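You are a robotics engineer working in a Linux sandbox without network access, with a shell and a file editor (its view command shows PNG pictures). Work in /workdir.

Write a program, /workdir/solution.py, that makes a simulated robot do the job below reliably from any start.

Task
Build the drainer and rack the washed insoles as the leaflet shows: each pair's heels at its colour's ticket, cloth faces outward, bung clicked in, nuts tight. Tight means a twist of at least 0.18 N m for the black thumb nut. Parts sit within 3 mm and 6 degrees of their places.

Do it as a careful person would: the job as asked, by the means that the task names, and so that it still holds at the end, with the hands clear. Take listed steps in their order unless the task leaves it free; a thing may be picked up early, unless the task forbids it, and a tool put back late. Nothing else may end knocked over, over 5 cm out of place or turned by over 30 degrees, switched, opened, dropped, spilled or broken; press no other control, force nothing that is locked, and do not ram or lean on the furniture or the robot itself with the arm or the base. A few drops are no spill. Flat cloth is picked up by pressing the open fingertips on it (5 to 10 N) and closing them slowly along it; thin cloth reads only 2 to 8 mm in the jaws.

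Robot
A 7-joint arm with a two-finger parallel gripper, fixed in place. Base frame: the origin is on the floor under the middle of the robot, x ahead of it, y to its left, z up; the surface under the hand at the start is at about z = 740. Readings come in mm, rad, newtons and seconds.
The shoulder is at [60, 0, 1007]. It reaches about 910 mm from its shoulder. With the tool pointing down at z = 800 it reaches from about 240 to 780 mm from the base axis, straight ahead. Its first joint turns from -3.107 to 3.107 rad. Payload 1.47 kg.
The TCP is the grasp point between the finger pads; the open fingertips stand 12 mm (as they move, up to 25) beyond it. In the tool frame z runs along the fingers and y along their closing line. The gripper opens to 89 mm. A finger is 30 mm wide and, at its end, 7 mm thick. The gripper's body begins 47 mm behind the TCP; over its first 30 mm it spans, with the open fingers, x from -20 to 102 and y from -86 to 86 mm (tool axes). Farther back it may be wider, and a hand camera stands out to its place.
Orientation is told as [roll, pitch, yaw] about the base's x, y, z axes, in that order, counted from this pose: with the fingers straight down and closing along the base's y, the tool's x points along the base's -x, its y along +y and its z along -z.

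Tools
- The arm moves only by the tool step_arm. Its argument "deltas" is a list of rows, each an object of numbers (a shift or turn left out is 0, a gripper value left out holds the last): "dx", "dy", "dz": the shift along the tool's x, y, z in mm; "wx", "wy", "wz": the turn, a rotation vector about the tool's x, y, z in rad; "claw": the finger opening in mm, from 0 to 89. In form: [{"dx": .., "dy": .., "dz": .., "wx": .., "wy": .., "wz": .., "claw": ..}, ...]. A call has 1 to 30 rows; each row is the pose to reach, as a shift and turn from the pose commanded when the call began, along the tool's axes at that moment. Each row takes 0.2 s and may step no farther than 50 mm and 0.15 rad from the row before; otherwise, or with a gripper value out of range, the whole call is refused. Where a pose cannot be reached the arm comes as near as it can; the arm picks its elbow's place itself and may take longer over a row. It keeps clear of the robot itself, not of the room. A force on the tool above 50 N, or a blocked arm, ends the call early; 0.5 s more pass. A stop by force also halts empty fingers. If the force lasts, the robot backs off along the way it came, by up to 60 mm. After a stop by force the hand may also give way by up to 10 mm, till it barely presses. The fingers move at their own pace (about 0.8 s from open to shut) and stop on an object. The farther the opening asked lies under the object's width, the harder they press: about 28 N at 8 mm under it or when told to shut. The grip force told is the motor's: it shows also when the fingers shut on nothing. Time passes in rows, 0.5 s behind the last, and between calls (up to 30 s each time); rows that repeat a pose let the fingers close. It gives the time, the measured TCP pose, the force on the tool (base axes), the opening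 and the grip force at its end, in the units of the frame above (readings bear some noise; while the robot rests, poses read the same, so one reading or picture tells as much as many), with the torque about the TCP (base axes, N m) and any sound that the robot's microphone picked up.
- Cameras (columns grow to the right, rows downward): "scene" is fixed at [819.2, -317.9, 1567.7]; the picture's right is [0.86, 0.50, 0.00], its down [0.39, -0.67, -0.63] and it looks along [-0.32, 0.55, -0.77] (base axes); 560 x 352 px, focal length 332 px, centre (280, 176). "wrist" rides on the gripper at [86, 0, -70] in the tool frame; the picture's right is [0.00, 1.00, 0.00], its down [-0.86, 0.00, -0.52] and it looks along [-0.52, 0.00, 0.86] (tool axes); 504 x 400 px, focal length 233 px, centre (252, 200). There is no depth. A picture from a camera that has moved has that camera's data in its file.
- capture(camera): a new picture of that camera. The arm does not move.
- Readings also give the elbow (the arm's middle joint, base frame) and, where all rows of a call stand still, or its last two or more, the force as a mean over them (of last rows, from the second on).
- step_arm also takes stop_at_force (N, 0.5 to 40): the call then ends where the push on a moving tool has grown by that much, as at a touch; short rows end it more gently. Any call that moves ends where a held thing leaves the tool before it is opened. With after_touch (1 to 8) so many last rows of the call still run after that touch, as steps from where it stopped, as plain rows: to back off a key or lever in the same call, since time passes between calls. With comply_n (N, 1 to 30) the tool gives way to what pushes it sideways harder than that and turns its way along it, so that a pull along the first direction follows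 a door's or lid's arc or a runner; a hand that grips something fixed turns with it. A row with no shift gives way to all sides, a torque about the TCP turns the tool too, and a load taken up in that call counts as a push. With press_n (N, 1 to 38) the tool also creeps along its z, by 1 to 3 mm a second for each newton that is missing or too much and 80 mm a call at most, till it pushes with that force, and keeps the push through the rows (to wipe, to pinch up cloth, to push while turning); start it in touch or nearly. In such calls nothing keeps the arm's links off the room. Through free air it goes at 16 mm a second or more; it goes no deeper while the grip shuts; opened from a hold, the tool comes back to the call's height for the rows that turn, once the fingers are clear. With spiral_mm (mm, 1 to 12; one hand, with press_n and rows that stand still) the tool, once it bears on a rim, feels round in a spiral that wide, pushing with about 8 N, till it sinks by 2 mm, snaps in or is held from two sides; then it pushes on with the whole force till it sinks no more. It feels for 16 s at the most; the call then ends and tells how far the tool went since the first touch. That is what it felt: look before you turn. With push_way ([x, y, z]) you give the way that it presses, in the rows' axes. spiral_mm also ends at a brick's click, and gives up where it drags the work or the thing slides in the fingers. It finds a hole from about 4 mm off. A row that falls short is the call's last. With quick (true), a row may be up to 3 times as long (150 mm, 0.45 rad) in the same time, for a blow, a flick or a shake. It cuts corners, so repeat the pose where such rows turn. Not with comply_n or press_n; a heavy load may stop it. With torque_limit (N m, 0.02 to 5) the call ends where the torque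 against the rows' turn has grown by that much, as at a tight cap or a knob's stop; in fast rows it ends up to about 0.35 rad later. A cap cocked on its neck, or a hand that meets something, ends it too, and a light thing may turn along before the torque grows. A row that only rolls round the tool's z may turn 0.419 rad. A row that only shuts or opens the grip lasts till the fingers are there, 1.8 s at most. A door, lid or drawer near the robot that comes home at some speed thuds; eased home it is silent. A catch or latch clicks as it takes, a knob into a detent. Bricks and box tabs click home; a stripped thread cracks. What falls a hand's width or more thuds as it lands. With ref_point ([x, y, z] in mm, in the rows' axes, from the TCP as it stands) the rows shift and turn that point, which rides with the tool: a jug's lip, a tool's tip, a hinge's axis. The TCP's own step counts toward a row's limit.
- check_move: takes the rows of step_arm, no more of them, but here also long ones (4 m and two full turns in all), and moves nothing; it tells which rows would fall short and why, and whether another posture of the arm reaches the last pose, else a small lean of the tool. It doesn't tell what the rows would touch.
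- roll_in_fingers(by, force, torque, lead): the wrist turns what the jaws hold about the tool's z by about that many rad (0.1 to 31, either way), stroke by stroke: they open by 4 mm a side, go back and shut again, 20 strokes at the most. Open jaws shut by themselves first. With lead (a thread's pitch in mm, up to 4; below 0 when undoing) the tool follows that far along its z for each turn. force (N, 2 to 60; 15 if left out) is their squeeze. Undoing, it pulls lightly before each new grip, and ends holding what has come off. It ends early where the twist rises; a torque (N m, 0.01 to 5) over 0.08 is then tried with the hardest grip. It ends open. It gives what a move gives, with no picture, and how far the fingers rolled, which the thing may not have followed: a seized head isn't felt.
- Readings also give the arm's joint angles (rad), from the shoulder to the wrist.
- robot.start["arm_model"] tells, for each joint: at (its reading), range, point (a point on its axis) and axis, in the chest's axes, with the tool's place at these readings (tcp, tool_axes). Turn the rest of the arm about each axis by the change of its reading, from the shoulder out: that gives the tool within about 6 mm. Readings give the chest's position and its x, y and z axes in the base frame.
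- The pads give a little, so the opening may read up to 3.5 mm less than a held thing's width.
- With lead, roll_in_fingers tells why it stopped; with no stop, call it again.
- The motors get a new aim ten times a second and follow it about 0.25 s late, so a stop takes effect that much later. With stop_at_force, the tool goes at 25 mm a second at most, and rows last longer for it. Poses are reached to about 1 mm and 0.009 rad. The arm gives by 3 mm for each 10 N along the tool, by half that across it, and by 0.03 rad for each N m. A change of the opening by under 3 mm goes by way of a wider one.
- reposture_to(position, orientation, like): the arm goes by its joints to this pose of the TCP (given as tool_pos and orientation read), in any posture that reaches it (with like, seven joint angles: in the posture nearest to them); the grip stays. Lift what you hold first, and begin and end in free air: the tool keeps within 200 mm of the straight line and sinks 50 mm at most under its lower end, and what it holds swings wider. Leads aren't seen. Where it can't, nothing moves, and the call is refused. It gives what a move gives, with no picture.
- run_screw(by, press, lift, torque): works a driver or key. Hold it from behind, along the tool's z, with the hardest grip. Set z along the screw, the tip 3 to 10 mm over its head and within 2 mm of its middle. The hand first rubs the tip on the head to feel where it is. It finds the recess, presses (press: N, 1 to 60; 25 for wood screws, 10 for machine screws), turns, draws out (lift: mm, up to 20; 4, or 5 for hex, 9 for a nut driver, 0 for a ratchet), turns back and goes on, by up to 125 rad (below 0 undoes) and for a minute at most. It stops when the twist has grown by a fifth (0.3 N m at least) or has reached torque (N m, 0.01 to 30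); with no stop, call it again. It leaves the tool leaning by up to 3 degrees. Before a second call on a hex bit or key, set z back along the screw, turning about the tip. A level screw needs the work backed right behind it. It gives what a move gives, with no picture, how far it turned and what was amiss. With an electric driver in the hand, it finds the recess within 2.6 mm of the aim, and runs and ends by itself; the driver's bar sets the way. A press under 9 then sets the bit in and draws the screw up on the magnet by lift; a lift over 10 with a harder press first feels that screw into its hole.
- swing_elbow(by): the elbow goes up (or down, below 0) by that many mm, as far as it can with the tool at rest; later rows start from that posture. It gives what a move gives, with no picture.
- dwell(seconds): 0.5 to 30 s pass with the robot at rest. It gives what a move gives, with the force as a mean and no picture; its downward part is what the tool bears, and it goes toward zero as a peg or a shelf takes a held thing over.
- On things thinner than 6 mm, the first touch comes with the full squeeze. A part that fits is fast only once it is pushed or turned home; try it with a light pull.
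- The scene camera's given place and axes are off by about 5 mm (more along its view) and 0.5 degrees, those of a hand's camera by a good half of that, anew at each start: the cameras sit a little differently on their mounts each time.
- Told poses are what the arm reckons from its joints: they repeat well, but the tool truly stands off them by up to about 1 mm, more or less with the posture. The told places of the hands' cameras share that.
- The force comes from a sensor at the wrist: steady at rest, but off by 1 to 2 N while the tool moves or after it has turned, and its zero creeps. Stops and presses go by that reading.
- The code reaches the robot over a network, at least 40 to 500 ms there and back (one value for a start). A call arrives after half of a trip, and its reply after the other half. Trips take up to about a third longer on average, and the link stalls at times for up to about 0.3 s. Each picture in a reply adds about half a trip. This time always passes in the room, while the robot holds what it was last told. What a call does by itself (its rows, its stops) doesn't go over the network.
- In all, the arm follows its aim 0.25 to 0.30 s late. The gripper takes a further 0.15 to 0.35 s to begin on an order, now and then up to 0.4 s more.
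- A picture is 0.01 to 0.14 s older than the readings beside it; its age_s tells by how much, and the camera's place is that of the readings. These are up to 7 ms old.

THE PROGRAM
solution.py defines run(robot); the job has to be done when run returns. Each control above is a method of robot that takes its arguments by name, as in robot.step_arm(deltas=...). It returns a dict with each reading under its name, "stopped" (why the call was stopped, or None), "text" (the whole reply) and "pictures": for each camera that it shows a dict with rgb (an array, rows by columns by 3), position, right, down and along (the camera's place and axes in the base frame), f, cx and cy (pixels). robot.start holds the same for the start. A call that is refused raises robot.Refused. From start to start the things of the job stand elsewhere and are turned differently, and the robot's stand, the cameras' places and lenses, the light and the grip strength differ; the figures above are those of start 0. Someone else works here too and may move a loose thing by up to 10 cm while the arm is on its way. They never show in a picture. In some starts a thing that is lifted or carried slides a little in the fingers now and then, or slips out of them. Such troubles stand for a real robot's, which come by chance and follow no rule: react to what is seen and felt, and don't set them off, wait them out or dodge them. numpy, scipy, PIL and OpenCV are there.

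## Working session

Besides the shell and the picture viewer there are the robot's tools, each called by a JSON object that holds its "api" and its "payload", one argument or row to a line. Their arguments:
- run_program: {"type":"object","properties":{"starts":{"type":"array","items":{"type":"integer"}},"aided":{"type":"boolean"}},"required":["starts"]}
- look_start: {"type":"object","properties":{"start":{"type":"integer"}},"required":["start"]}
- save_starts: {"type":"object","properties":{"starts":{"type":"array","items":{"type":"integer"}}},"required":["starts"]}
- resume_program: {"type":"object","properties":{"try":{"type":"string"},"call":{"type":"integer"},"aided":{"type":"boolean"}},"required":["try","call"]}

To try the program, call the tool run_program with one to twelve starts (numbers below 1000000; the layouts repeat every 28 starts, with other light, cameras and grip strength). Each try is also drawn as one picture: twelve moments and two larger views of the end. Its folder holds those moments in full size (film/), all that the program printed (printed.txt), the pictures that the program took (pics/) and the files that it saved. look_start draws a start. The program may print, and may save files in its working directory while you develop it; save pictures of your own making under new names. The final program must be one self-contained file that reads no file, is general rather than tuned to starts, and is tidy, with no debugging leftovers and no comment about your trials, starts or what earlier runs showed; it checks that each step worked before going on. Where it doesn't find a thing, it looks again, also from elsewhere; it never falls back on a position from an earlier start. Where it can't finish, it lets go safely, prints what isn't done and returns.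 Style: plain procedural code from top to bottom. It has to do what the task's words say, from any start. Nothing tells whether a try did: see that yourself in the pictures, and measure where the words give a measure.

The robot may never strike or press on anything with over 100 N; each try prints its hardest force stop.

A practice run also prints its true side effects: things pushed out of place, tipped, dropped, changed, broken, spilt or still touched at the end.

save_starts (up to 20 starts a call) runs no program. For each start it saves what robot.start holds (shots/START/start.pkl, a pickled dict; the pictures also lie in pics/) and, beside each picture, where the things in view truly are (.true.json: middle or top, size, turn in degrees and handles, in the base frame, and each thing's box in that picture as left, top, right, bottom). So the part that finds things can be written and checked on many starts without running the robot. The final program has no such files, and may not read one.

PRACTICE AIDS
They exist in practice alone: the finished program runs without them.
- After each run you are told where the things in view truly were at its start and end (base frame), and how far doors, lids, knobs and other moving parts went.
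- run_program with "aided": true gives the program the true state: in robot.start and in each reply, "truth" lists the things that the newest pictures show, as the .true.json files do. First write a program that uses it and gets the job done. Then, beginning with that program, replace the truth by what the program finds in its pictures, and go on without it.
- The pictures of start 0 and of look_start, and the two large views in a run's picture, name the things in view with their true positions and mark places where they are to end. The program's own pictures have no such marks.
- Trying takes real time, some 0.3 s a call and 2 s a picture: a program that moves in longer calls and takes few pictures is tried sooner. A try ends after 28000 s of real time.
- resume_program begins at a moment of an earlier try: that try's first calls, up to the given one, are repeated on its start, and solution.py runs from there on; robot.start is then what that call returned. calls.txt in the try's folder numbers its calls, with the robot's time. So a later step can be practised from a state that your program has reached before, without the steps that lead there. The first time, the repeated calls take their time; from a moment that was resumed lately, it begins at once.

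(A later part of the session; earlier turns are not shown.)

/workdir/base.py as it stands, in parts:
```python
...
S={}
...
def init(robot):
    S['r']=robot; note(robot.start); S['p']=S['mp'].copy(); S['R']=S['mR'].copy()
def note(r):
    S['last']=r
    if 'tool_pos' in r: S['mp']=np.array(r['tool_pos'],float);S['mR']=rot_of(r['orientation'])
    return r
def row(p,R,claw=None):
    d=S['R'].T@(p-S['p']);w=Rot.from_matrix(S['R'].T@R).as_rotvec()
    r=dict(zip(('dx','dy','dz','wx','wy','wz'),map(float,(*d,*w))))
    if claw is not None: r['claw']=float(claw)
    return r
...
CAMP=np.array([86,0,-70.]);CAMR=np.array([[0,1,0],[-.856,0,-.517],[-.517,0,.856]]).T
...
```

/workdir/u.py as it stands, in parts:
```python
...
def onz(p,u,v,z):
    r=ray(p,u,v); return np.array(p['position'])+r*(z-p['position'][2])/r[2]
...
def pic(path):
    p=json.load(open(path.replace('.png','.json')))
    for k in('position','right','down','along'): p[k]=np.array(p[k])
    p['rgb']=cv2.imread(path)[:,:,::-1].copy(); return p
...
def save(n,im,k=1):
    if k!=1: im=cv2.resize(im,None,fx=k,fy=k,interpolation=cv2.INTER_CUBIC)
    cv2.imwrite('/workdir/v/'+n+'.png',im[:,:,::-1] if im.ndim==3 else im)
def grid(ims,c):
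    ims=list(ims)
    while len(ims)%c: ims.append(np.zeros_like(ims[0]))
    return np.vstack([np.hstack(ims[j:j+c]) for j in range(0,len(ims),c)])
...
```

```bash
cd /workdir; grep -E "^(go|out|stop)" runs/005_start1/printed.txt | cut -c1-200; grep name runs/005_start1/printed.txt | grep -vE "insole|ticket"; ls runs/005_start1/pics/*.png | tr '\n' ' '; python3 - <<'E'
from u import *
import glob
fs=sorted(glob.glob('runs/005_start1/pics/*wrist.png'))[1:]
save('a',grid([pic(f)['rgb'] for f in fs[:12]],4))
save('b',grid([pic(f)['rgb'] for f in fs[12:]],4))
E
```

```text
go [ 450. -250. 1100.] err [ 0.2  1.  -0.6] [-0.     0.003  0.001] [0.0, 0.2, 0.2] 88.8 2.5 [-0.66, -0.049, 0.089, 1.717, 0.002, 1.473, 1.372] []
go [ 450. -200. 1100.] err [ 0.5  0.3 -0.7] [-0.    -0.001 -0.003] [-0.1, -0.2, 0.5] 88.8 5.6 [-0.534, -0.129, 0.058, 1.803, 0.007, 1.47, -0.141] []
go [ 658.  -147.9  996.2] err [ 0.   0.8 -0.4] [ 0.0023 -0.0022  0.0001] [0.0, 0.2, 0.6] 88.8 8.3 [-0.18, 0.119, -0.08, 2.101, 2.063, 0.347, -2.229] []
go [ 808.  -147.9  936.2] err [-0.3 -0.1 -0.9] [ 0.0015 -0.0032  0.001 ] [0.1, -0.1, 1.3] 88.8 10.0 [-0.173, 0.66, -0.014, 1.497, 2.016, 0.265, -2.135] []
go [800.6 -52.  936.2] err [-0.4 -1.8 -0.7] [ 0.0004 -0.0012  0.0005] [0.1, -0.2, 1.0] 88.8 12.3 [0.031, 0.613, -0.084, 1.541, 2.358, 0.176, -2.368] []
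go [792.9  48.1 936.2] err [-0.3 -2.9 -0.7] [-0.0023 -0.0012  0.0019] [-0.6, -0.8, 1.1] 88.8 13.8 [0.391, 0.632, -0.344, 1.534, 2.669, 0.124, -2.471] []
go [785.6 144.  936.2] err [-0.7  0.6 -0.5] [ 0.0037 -0.0032  0.0019] [0.0, 0.8, 0.8] 88.8 15.5 [0.773, 0.761, -0.641, 1.466, 2.728, 0.056, -2.253] []
go [745.9 141.3 866.8] err [-0.5  1.2 -0.6] [ 0.0017 -0.0012  0.0019] [0.2, 0.1, 1.0] 88.8 17.6 [1.033, 0.888, -0.899, 1.714, 2.885, 0.276, -2.187] []
go [753.2  45.4 866.8] err [-0.6  0.  -0.5] [-0.0003 -0.0022  0.0019] [0.1, 0.5, 1.1] 88.8 19.3 [0.864, 0.817, -0.874, 1.812, 2.721, 0.438, -2.173] []
go [760.9 -54.7 866.8] err [-0.5  0.5 -1. ] [ 0.0015 -0.0022  0.001 ] [0.3, 0.4, 0.8] 88.8 20.9 [0.675, 0.822, -0.88, 1.827, 2.545, 0.6, -2.103] []
go [ 768.3 -150.6  866.8] err [ 0.   0.2 -0.3] [-0.0005 -0.0022  0.001 ] [0.0, 0.0, 1.0] 88.8 22.6 [0.469, 0.881, -0.887, 1.754, 2.402, 0.745, -2.026] []
stops so far: 1
stopped in row 2: the arm was blocked; the commanded pose is now the measured one
go [ 734.9 -157.3  810.4] err [0. 0. 0.] [0. 0. 0.] [0.2, 0.4, 0.8] 88.8 24.1 [0.461, 0.929, -0.86, 1.868, 2.557, 0.85, -2.19] []
stops so far: 2
stopped in row 3: the arm was blocked; the commanded pose is now the measured one
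go [ 731.3 -144.2  812. ] err [0. 0. 0.] [0. 0. 0.] [0.1, 0.6, 0.9] 88.8 25.5 [0.492, 0.906, -0.86, 1.895, 2.571, 0.834, -2.206] []
stops so far: 3
stopped in row 3: the arm was blocked; the commanded pose is now the measured one
go [ 728.6 -120.8  819. ] err [0. 0. 0.] [0. 0. 0.] [0.2, -0.1, 0.7] 88.8 26.9 [0.565, 0.876, -0.869, 1.93, 2.641, 0.784, -2.251] []
stops so far: 4
stopped in row 2: the arm was blocked (hand on something outside); the commanded pose is now the measured one
go [ 726.3 -116.7  823.2] err [0. 0. 0.] [0. 0. 0.] [-0.4, 0.6, 1.8] 88.8 28.1 [0.59, 0.862, -0.878, 1.946, 2.67, 0.768, -2.271] []
go [ 646.3 -116.7 1003.2] err [-0.5 -0.8 -0.5] [-0.0025  0.0008  0.0022] [0.2, 0.6, 0.7] 88.8 30.2 [0.969, 0.127, -1.185, 2.169, 2.278, 0.349, -2.328] []
go [ 500.   -0. 1050.] err [-0.7 -1.   0.3] [-0.002  -0.      0.0076] [-0.4, 0.1, 0.7] 88.8 33.5 [0.106, -0.138, -0.101, 1.951, -0.017, 1.326, 0.019] []
go [460.   0. 980.] err [-0.2 -0.3  0.1] [ 0.     -0.002   0.0056] [0.2, 0.2, 0.6] 88.8 34.9 [0.105, -0.241, -0.098, 2.253, -0.026, 1.129, 0.026] []
go [ 490. -230.  930.] err [-0.4 -0.7 -0.1] [ 0.003  -0.002   0.0056] [0.1, 0.5, 0.9] 88.8 37.0 [-0.126, 0.106, -0.379, 2.032, 0.047, 1.016, -0.524] []
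go [ 320. -290.  850.] err [-1.   0.5  0.1] [-0.      0.      0.0066] [0.2, 0.3, 0.9] 88.8 39.0 [-0.298, -0.094, -0.545, 2.503, -0.075, 0.723, -0.778] []
go [ 400. -450.  850.] err [-0.9 -0.1  0.6] [ 0.002  -0.004   0.0056] [0.0, -0.2, 0.8] 88.8 41.0 [-0.483, 0.492, -0.508, 1.796, 0.288, 0.932, -1.11] []
go [ 530. -450.  950.] err [-2.   0.5 -0.1] [ 0.     -0.004   0.0056] [0.3, 0.4, 0.6] 88.8 42.9 [-0.494, 0.707, -0.445, 1.143, 0.288, 1.353, -0.901] []
go [480. 300. 980.] err [ 0.6  0.2 -0.2] [ 0.     -0.004   0.0056] [-0.2, 0.5, 0.4] 88.8 47.8 [0.504, 0.152, 0.122, 1.82, -0.019, 1.173, 0.639] []
out of reach, approached as far as the arm can: row 18 (row 18: the arm is stretched; short by 23.0 mm and 0.0 rad)
stops so far: 4
go [ 632.5 -378.1  979. ] err [0. 0. 0.] [0. 0. 0.] [0.3, -0.1, 0.7] 88.8 52.4 [-0.522, 1.059, -0.298, 0.393, 0.26, 1.705, -0.63] []
{'name': 'drainer pan', 'centre': [475.0, 41.0, 824.0], 'size': [304.0, 288.0, 169.0], 'yaw': -92.0, 'tilt': 0, 'foot_top_z': [740.0, 909.0]}
{'name': 'slotted comb', 'centre': [512.0, -204.0, 764.0], 'size': [238.0, 14.0, 48.0], 'yaw': 4.0, 'tilt': 0, 'foot_top_z': [740.0, 788.0]}
{'name': 'slotted comb', 'centre': [509.0, -270.0, 764.0], 'size': [238.0, 14.0, 48.0], 'yaw': 14.0, 'tilt': 0, 'foot_top_z': [740.0, 788.0]}
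{'name': 'carrying handle', 'centre': [676.0, -412.0, 746.0], 'size': [304.0, 26.0, 12.0], 'yaw': -93.0, 'tilt': 0, 'foot_top_z': [740.0, 752.0]}
runs/005_start1/pics/000_scene.png runs/005_start1/pics/000_wrist.png runs/005_start1/pics/006_wrist.png runs/005_start1/pics/009_wrist.png runs/005_start1/pics/011_wrist.png runs/005_start1/pics/013_wrist.png runs/005_start1/pics/016_wrist.png runs/005_start1/pics/018_wrist.png runs/005_start1/pics/020_wrist.png runs/005_start1/pics/023_wrist.png runs/005_start1/pics/025_wrist.png runs/005_start1/pics/027_wrist.png runs/005_start1/pics/029_wrist.png runs/005_start1/pics/032_wrist.png runs/005_start1/pics/037_wrist.png runs/005_start1/pics/039_wrist.png runs/005_start1/pics/042_wrist.png runs/005_start1/pics/044_wrist.png runs/005_start1/pics/046_wrist.png runs/005_start1/pics/049_wrist.png runs/005_start1/pics/051_wrist.png 
```

View /workdir/v/a.png

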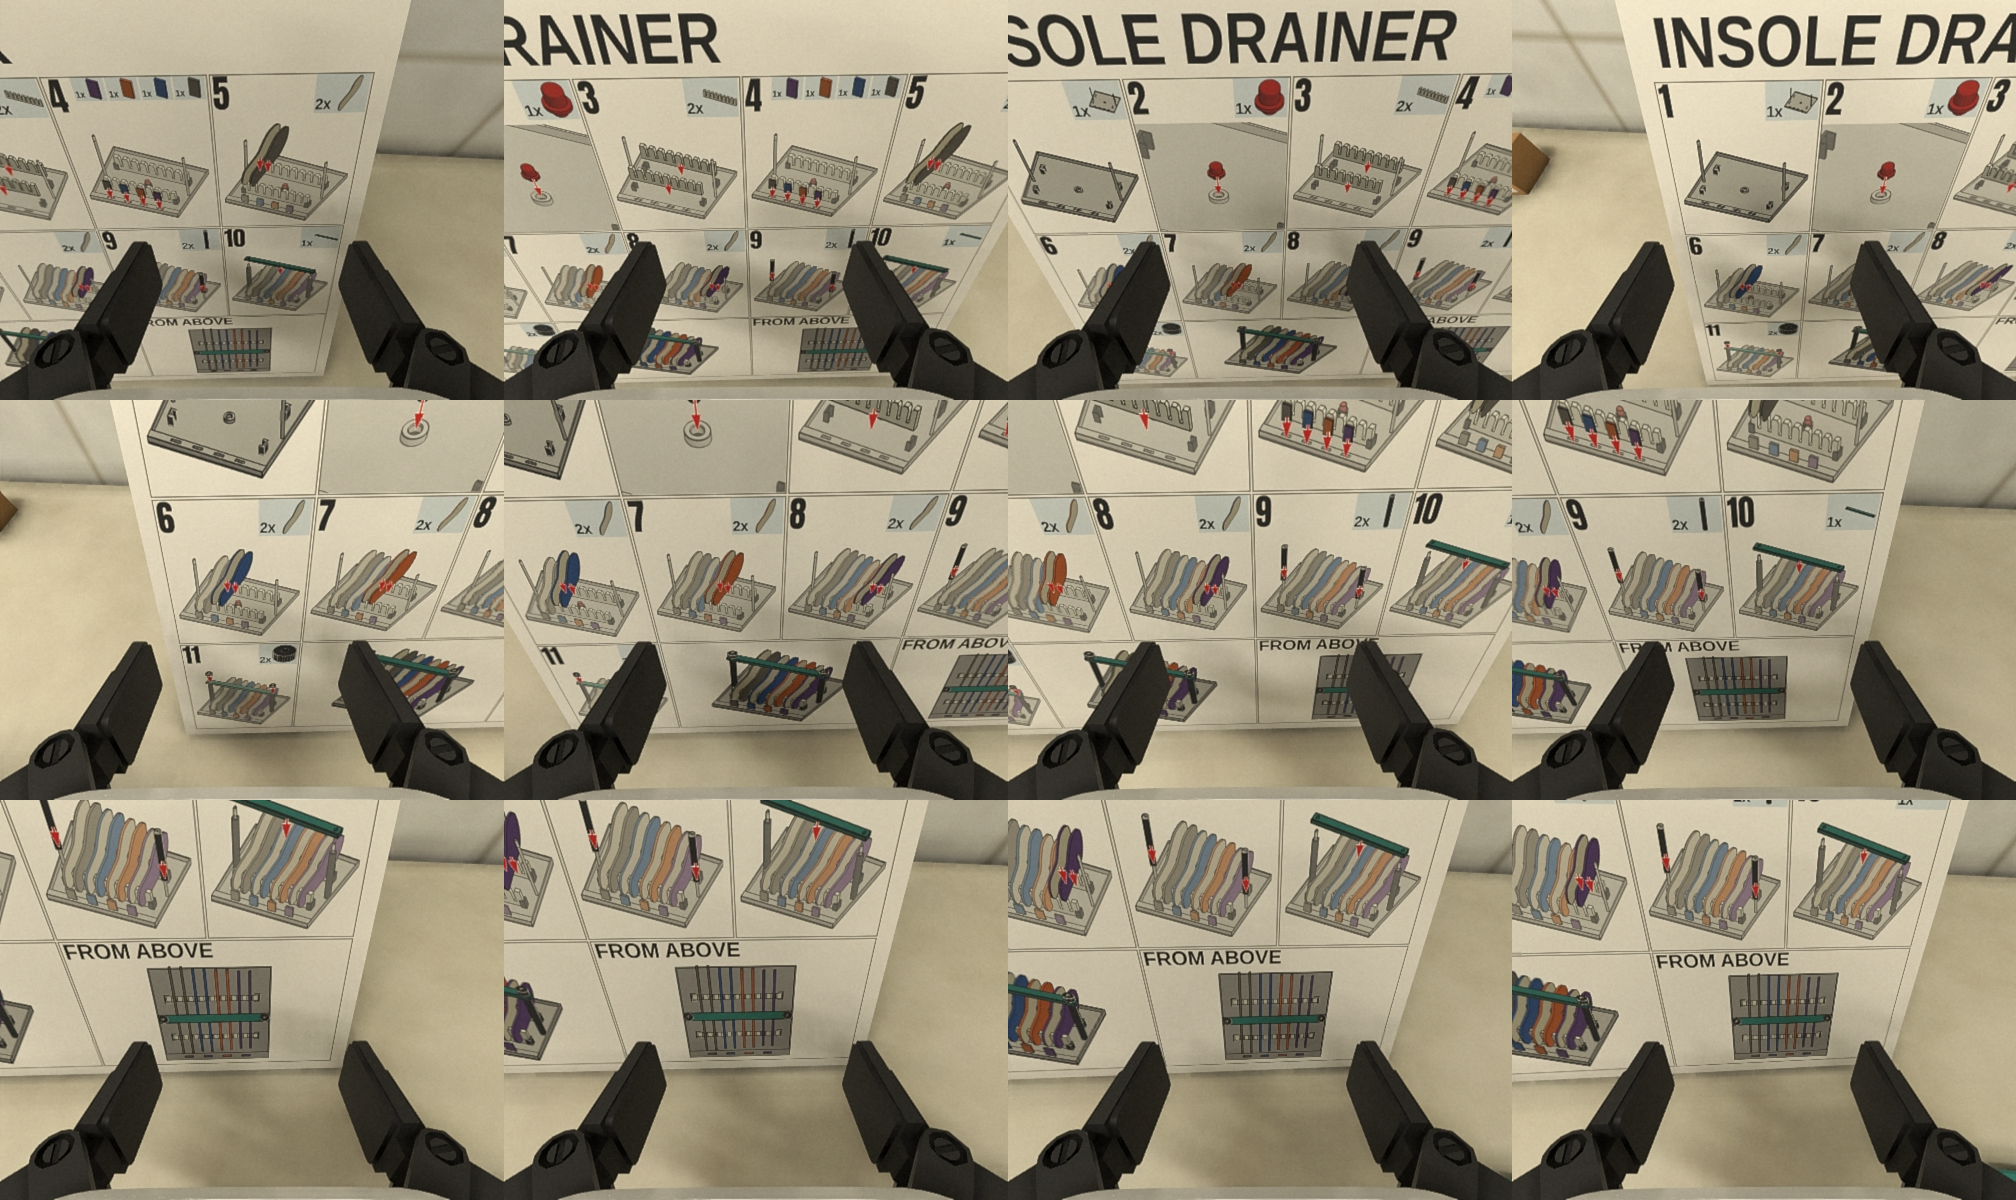

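View /workdir/v/b.png

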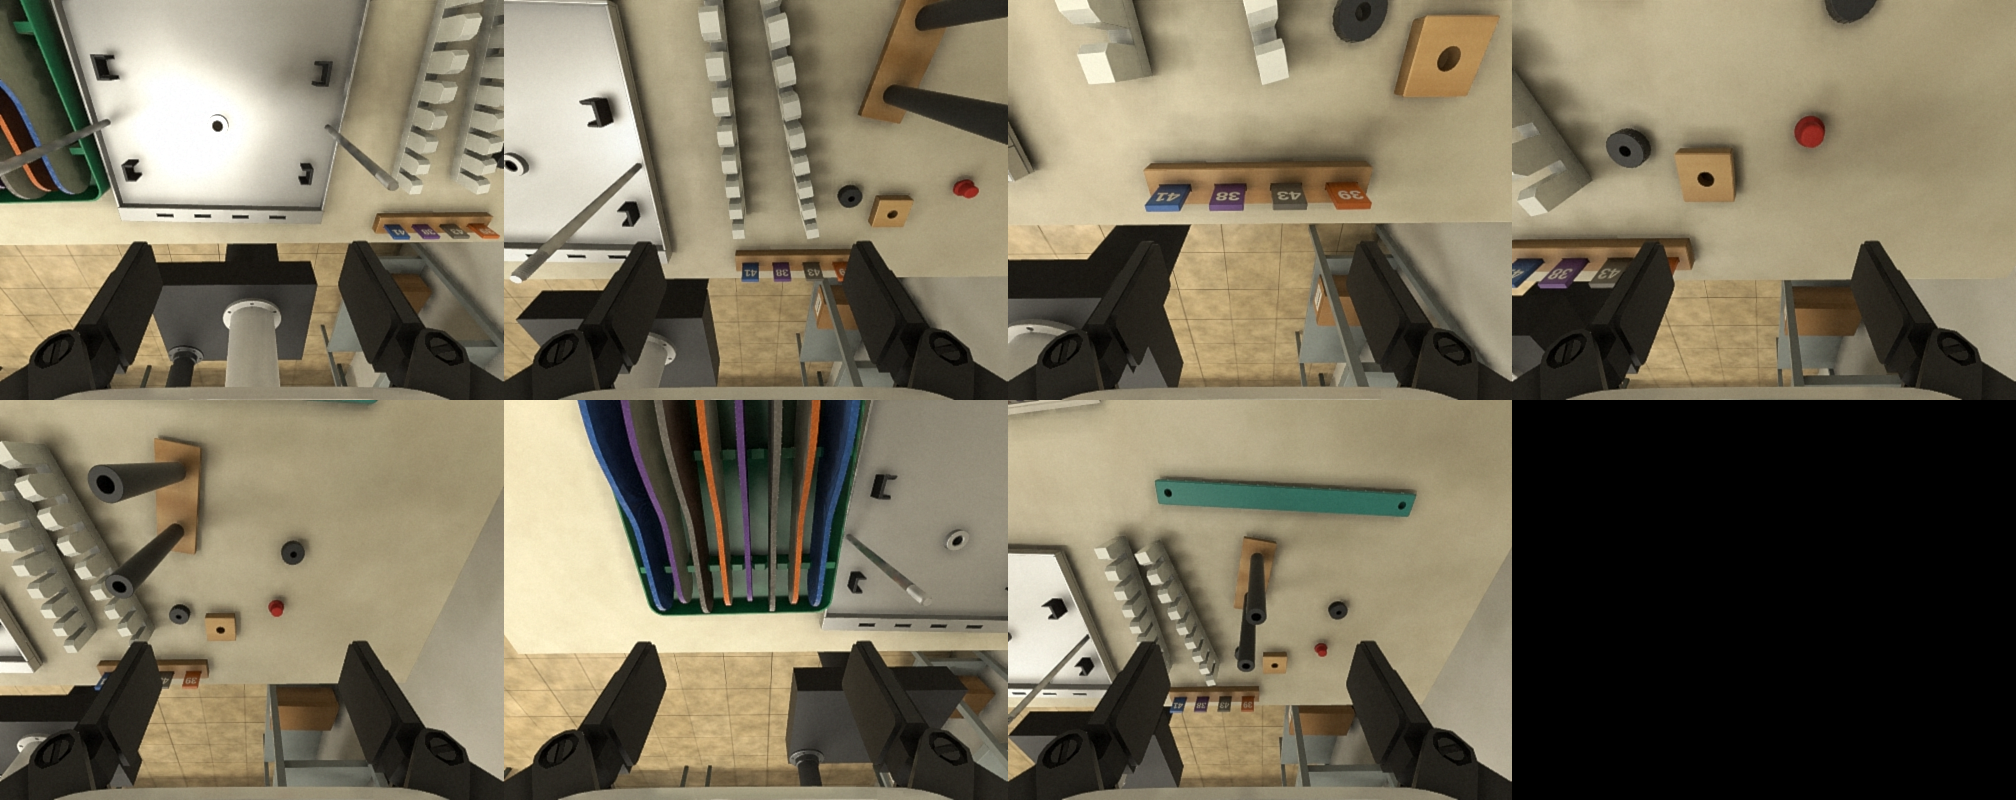

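```bash
cd /workdir; python3 - <<'E'
from u import *
import glob
fs=sorted(glob.glob('runs/005_start1/pics/*wrist.png'))[1:]
P=[pic(f) for f in fs]
def cr(i,x,y,w=170,h=170): return cv2.resize(P[i]['rgb'][y:y+h,x:x+w],(595,595),interpolation=cv2.INTER_LANCZOS4)
save('a',grid([cr(2,115,65),cr(1,70,65),cr(1,225,65),cr(0,205,65),cr(4,150,85),cr(5,115,85)],3))
save('b',grid([cr(6,235,85),cr(5,205,215,140,140),cr(8,135,135,150,150)],3))
E
```

```text
(no output)
```

View /workdir/v/a.png

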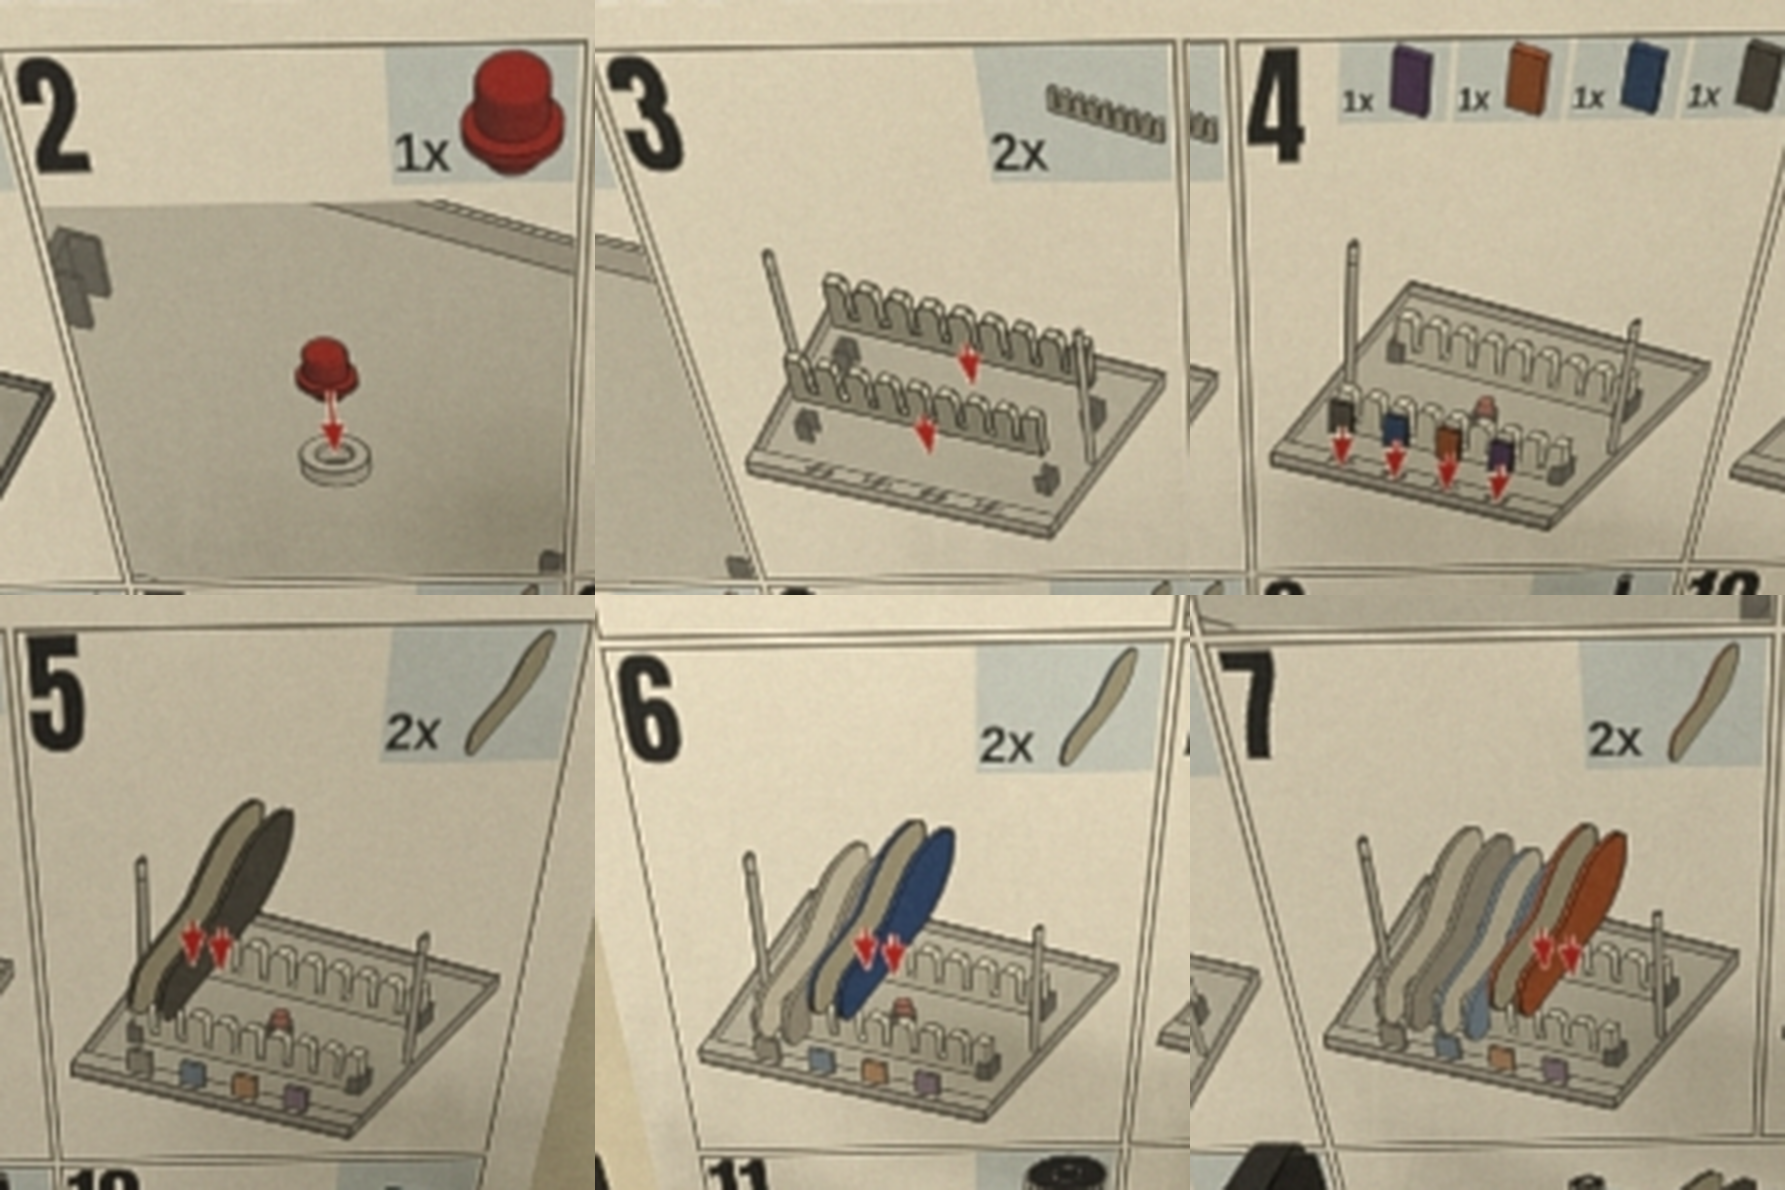

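View /workdir/v/b.png

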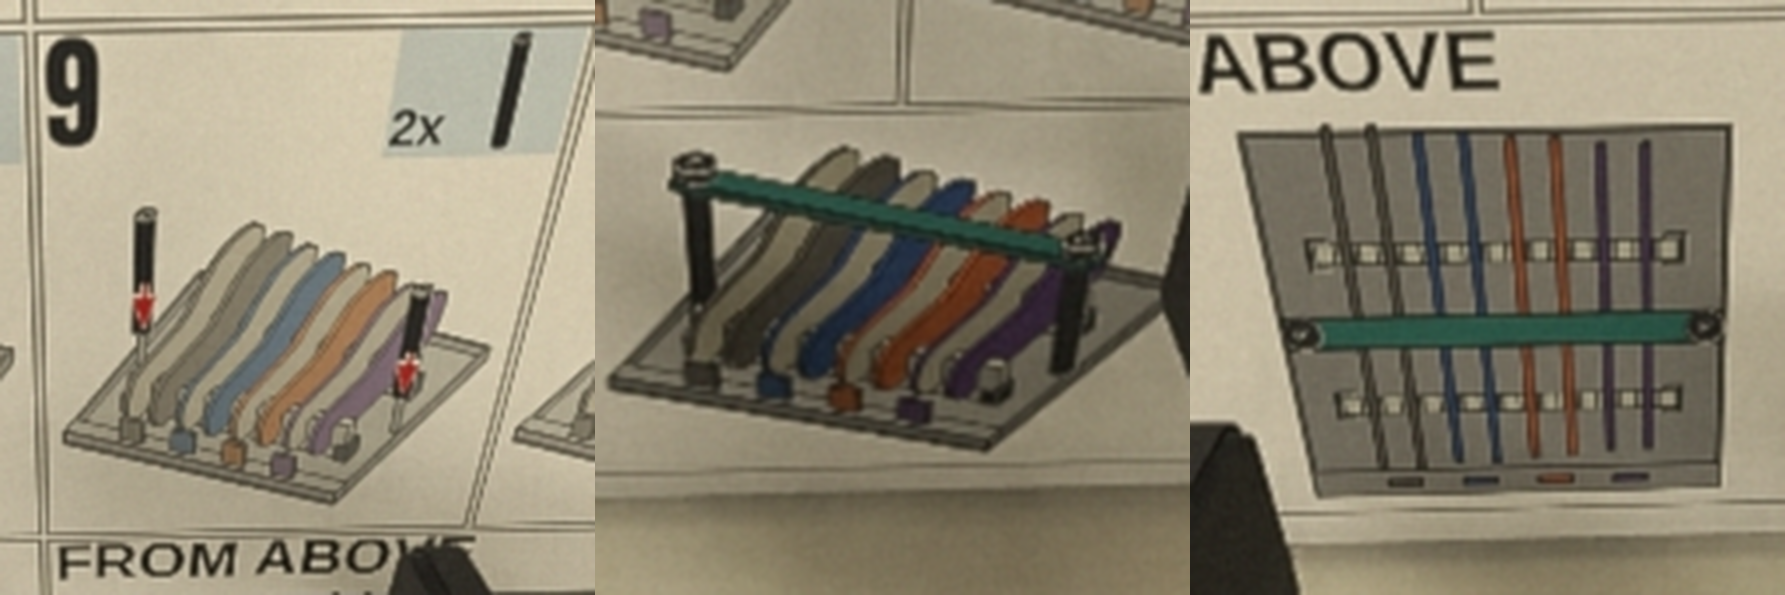

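```bash
cd /workdir; cat >> base.py <<'E'
SH=np.array([60,0,1007.])
def Rz(a): return Rot.from_rotvec([0,0,a]).as_matrix()
def polar(p,R):
    az=np.arctan2(p[1],p[0]-60);L=Rz(-az)@R
    z=L[:,2];ax=np.cross([0,0,-1.],z);s=np.linalg.norm(ax);t=ax/max(s,1e-9)*np.arctan2(s,-z[2])
    x=Rot.from_rotvec(-t).apply(L[:,0])
    return np.array([np.hypot(p[1],p[0]-60),az,p[2],t[0],t[1],np.arctan2(x[1],x[0])])
def unpolar(c):
    return np.array([60+c[0]*np.cos(c[1]),c[0]*np.sin(c[1]),c[2]]),Rz(c[1])@Rot.from_rotvec([c[3],c[4],0]).as_matrix()@Rz(c[5])@np.diag([1.,-1,-1])
def tool(h,pitch=0): return Rz(h)@np.diag([1.,-1,-1])@Rot.from_rotvec([0,pitch,0]).as_matrix()
def send(poses,claw=None,**kw):
    for i in range(0,len(poses),18):
        ch=poses[i:i+18]
        r=note(S['r'].step_arm(deltas=[row(a,b,claw) for a,b in ch],**kw))
        S['p'],S['R']=ch[-1]
        if r['stopped'] or np.linalg.norm(S['mp']-S['p'])>8:
            print('STOP',r['text']);S['p'],S['R']=S['mp'].copy(),S['mR'].copy();break
    print('go',np.round(S['p'],1),'err',np.round(S['mp']-S['p'],1),np.round(Rot.from_matrix(S['R'].T@S['mR']).as_rotvec(),4),r['ft_force'],r['gripper_width'],r['t'],r['joint angles'])
    return r
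def arc(pa,Ra,p,R,first=True):
    a=polar(pa,Ra);b=polar(np.array(p,float),R)
    if first: a[5]+=2*np.pi*np.round((-S['last']['joint angles'][6]-a[5])/(2*np.pi))
    for n in range(1,200):
        ps=[unpolar(a+(b-a)*k/n) for k in range(n+1)]
        if all(np.linalg.norm(x[0]-y[0])<45 and Rot.from_matrix(x[1].T@y[1]).magnitude()<.145 for x,y in zip(ps,ps[1:])): return ps[1:]
def trav(p,R,zs=960,claw=None):
    p=np.array(p,float);a=S['p'].copy();a[2]=max(a[2],zs);b=p.copy();b[2]=max(b[2],zs)
    return send(arc(S['p'],S['R'],a,S['R'])+arc(a,S['R'],b,R)+arc(b,R,p,R,False)+[(p,R)]*2,claw)
PICS=[]
def snap(tag,cam='wrist'):
    r=S['r'].capture(camera=cam);p=r['pictures'][cam];p['tag']=tag;p['tp']=S['mp'];p['tR']=S['mR'];p['w']=S['last']['gripper_width'];PICS.append(p)
    for t in r.get('truth',[]):
        if str(t) not in S.setdefault('seen',set()): print(t);S['seen'].add(str(t))
def aim(t,h,dist,pitch=0,up=0.2):
    R=tool(h,pitch);d=R@CAMR@np.array([0,-up,1]);d/=np.linalg.norm(d)
    return np.array(t)-d*dist-R@CAMP,R
E
cat > ex1.py <<'E'
def run(robot):
    init(robot)
    for h in (-2.6,-1.5,0,1.5,2.6):
        trav(*aim([483,-4,745],h,370));snap('pan')
    for h in (2.6,1.5,0,-1.5,-2.6):
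        trav(*aim([483,-4,745],h,275),zs=930);snap('pan')
    for k in range(4):
        send([(S['p']+[.5,.5,0],S['R'])]*2)
    for k in range(4):
        send([(S['p']-[.5,.5,0],S['R'])]*2)
    trav(*aim([490,-4,745],0,130));snap('hole')
    trav(*aim([490,-4,745],0,150,-.5),zs=800);snap('hole')
    trav(*aim([350,-4,750],0,130),zs=800);snap('slot')
    trav(*aim([350,-4,750],1.57,130));snap('slot')
    trav(*aim([560,-115,750],0,160,.3));snap('brk')
    for h in (-1.5,0,1.5):
        trav(*aim([475,-143,909],h,125,-.2,0));snap('rod')
    for h in (-1.5,0,1.5):
        trav(*aim([512,-240,770],h,230),zs=930);snap('comb')
    trav(*aim([450,-275,770],-1.5,170,-.5));snap('comb')
    for h in (-2.4,-.8,.8):
        trav(*aim([316,-290,770],h,140));snap('tick')
    for h in (-2.4,-.8,.8):
        trav(*aim([405,-480,750],h,120),zs=850);snap('bung')
    trav(*aim([405,-480,750],-2.2,150,-.6,0),zs=850);snap('bung')
    trav(*aim([455,-480,750],-2.2,150,-.6,0),zs=850);snap('nut')
    for h in (-2.2,-.7,.8):
        trav(*aim([545,-385,885],h,140));snap('post')
    for h in (-2.2,-.6,1.):
        trav([600,-370,960],tool(h));snap('handle')
    for h in (-1.5,0.07,1.64,2.8):
        trav(*aim([521,315,790],h,260));snap('crate')
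    trav(*aim([515,413,790],1.64,230,-.75,0));snap('crate')
    trav([480,0,1000],tool(0))
    for w in (89,40,26,18,6):
        send([(S['p'],S['R'])]*3,w);snap('fing')
    for h,w in ((1.0,89),(1.0,20),(2.57,20)):
        trav([260,380,1330],tool(h),claw=w);snap('hand','scene')
    pickle.dump(PICS,open('pics.pkl','wb'))
E
cat base.py ex1.py > solution.py; python3 - <<'E'
from u import *
p=pic('runs/005_start1/pics/044_wrist.png');print(onz(p,297,131,755),onz(p,116,148,750))
p=pic('runs/005_start1/pics/046_wrist.png');print(onz(p,293,152,750),onz(p,105,84,885),onz(p,120,185,885))
E
```

```text
[ 442.22226564 -480.8435477   755.        ] [ 428.79282141 -346.39624462  750.        ]
[ 519.28227235 -497.83934791  750.        ] [ 604.57210395 -372.42536083  885.        ] [ 545.41394699 -362.60229245  885.        ]
```

```bash
cd /workdir; sed -i 's/405,-480,750/442,-481,750/g; s/455,-480,750\],-2.2/519,-498,750],-1.9/; s/545,-385,885/575,-368,885/' ex1.py; cat base.py ex1.py > solution.py
```

```text
(no output)
```

{"api": "run_program", "payload": {
  "starts": [1],
  "aided": true
}}

```text
start 1: the program ran to its end; ended at 190 s after 119 calls; force stops 1, the hardest at 50 N; side effects: none; picture: runs/006_start1/film.png
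truly, at the start (base frame, mm): drainer pan middle [483.0, -4.0, 824.0], turned -90.0 degrees; slotted comb middle [512.0, -204.0, 764.0], turned 4.0 degrees; slotted comb middle [509.0, -270.0, 764.0], turned 14.0 degrees; washed grey insole middle [524.0, 273.0, 792.0], turned -86.0 degrees; washed grey insole middle [518.0, 357.0, 792.0], turned -86.0 degrees; grey ticket middle [316.0, -311.0, 764.0], turned -90.0 degrees; washed blue insole middle [527.0, 217.0, 791.0], turned -86.0 degrees; washed blue insole middle [515.0, 413.0, 791.0], turned -86.0 degrees; blue ticket middle [316.0, -223.0, 764.0], turned -90.0 degrees; washed orange insole middle [520.0, 329.0, 789.0], turned -86.0 degrees; washed orange insole middle [525.0, 245.0, 789.0], turned -86.0 degrees; orange ticket middle [317.0, -355.0, 764.0], turned -90.0 degrees; washed purple insole middle [516.0, 385.0, 788.0], turned -86.0 degrees; washed purple insole middle [522.0, 301.0, 788.0], turned -86.0 degrees; purple ticket middle [316.0, -267.0, 764.0], turned -90.0 degrees; carrying handle middle [676.0, -412.0, 746.0], turned -93.0 degrees
truly, at the end (base frame, mm): drainer pan middle [483.0, -4.0, 824.0], turned -90.0 degrees; slotted comb middle [512.0, -204.0, 764.0], turned 4.0 degrees; slotted comb middle [509.0, -270.0, 764.0], turned 14.0 degrees; washed grey insole middle [524.0, 273.0, 792.0], turned -86.0 degrees; washed grey insole middle [518.0, 357.0, 792.0], turned -86.0 degrees; washed blue insole middle [527.0, 217.0, 791.0], turned -86.0 degrees; washed blue insole middle [515.0, 413.0, 791.0], turned -86.0 degrees; blue ticket middle [316.0, -223.0, 764.0], turned -90.0 degrees; washed orange insole middle [520.0, 329.0, 789.0], turned -86.0 degrees; washed orange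 insole middle [525.0, 245.0, 789.0], turned -86.0 degrees; washed purple insole middle [516.0, 385.0, 788.0], turned -86.0 degrees; washed purple insole middle [522.0, 301.0, 788.0], turned -86.0 degrees; carrying handle middle [676.0, -412.0, 746.0], turned -93.0 degrees; handle post middle [543.0, -365.0, 817.0], turned -100.0 degrees; handle post middle [602.0, -376.0, 817.0], turned -100.0 degrees; drain bung middle [438.0, -484.0, 751.0], turned -41.0 degrees
[1.496, -0.733, -1.169, 2.096, -0.677, 1.422, 0.562]
go [ 480.    0. 1000.] err [-0.2 -0.2  1.5] [-0.004   0.004  -0.0006] [0.3, 0.3, 0.5] 17.9 177.8 [1.496, -0.733, -1.169, 2.096, -0.677, 1.422, 0.562]
go [ 480.    0. 1000.] err [-0.2 -0.2  1.5] [-0.004   0.004  -0.0006] [0.4, 0.3, 0.4] 6.0 180.1 [1.496, -0.733, -1.169, 2.096, -0.677, 1.422, 0.562]
STOP t: 185.9
tool_pos: [290.6, 362.8, 1303.1]
orientation: [0.004, -0.004, -2.218]
ft_force: [0.3, 0.4, 0.2]
wrist_torque: [-0.05, 0.04, 0.0]
gripper_width: 88.8
grasp_force: 0.0
joint angles: [1.133, 0.398, -0.333, 0.421, 0.171, 2.339, 0.019]
elbow: [143.0, 136.9, 1257.9]
out of reach, approached as far as the arm can: row 14 (row 14: the arm is stretched; short by 44.0 mm and 0.07 rad)
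joints allow a turn about the tool's z of: [3.142, -3.142]
chest position: [-0.0, -0.1, 1006.9]
chest axes: [[1.0, 0.0, 0.0], [0.0, 1.0, 0.0], [0.0, 0.0, 1.0]]
stops so far: 1, the hardest at 50 N
go [ 290.6  362.8 1303.1] err [0. 0. 0.] [0. 0. 0.] [0.3, 0.4, 0.2] 88.8 185.9 [1.133, 0.398, -0.333, 0.421, 0.171, 2.339, 0.019]
STOP t: 188.2
tool_pos: [288.5, 363.5, 1303.8]
orientation: [0.003, -0.002, -2.21]
ft_force: [0.1, 0.2, 0.5]
wrist_torque: [-0.04, 0.02, 0.01]
gripper_width: 20.0
grasp_force: 0.1
joint angles: [1.134, 0.4, -0.33, 0.412, 0.171, 2.342, 0.017]
elbow: [142.9, 138.0, 1257.9]
out of reach, approached as far as the arm can: row 2 (row 2: the arm is stretched; short by 42.0 mm and 0.07 rad)
joints allow a turn about the tool's z of: [3.142, -3.142]
chest position: [-0.0, -0.1, 1006.9]
chest axes: [[1.0, 0.0, 0.0], [0.0, 1.0, 0.0], [0.0, 0.0, 1.0]]
stops so far: 1, the hardest at 50 N
go [ 288.5  363.5 1303.8] err [0. 0. 0.] [0. 0. 0.] [0.1, 0.2, 0.5] 20.0 188.2 [1.134, 0.4, -0.33, 0.412, 0.171, 2.342, 0.017]
STOP t: 189.7
tool_pos: [286.2, 363.7, 1304.9]
orientation: [0.003, -0.002, -2.077]
ft_force: [0.3, 0.2, 0.7]
wrist_torque: [-0.03, 0.04, 0.0]
gripper_width: 20.0
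grasp_force: 0.1
joint angles: [1.122, 0.414, -0.307, 0.382, 0.166, 2.358, -0.105]
elbow: [145.0, 139.9, 1254.9]
out of reach, approached as far as the arm can: row 3 (row 3: the arm is stretched; short by 5.0 mm and 0.14 rad)
joints allow a turn about the tool's z of: [3.142, -2.967]
chest position: [-0.0, -0.1, 1006.9]
chest axes: [[1.0, 0.0, 0.0], [0.0, 1.0, 0.0], [0.0, 0.0, 1.0]]
stops so far: 1, the hardest at 50 N
go [ 286.2  363.7 1304.9] err [0. 0. 0.] [0. 0. 0.] [0.3, 0.2, 0.7] 20.0 189.7 [1.122, 0.414, -0.307, 0.382, 0.166, 2.358, -0.105]
```

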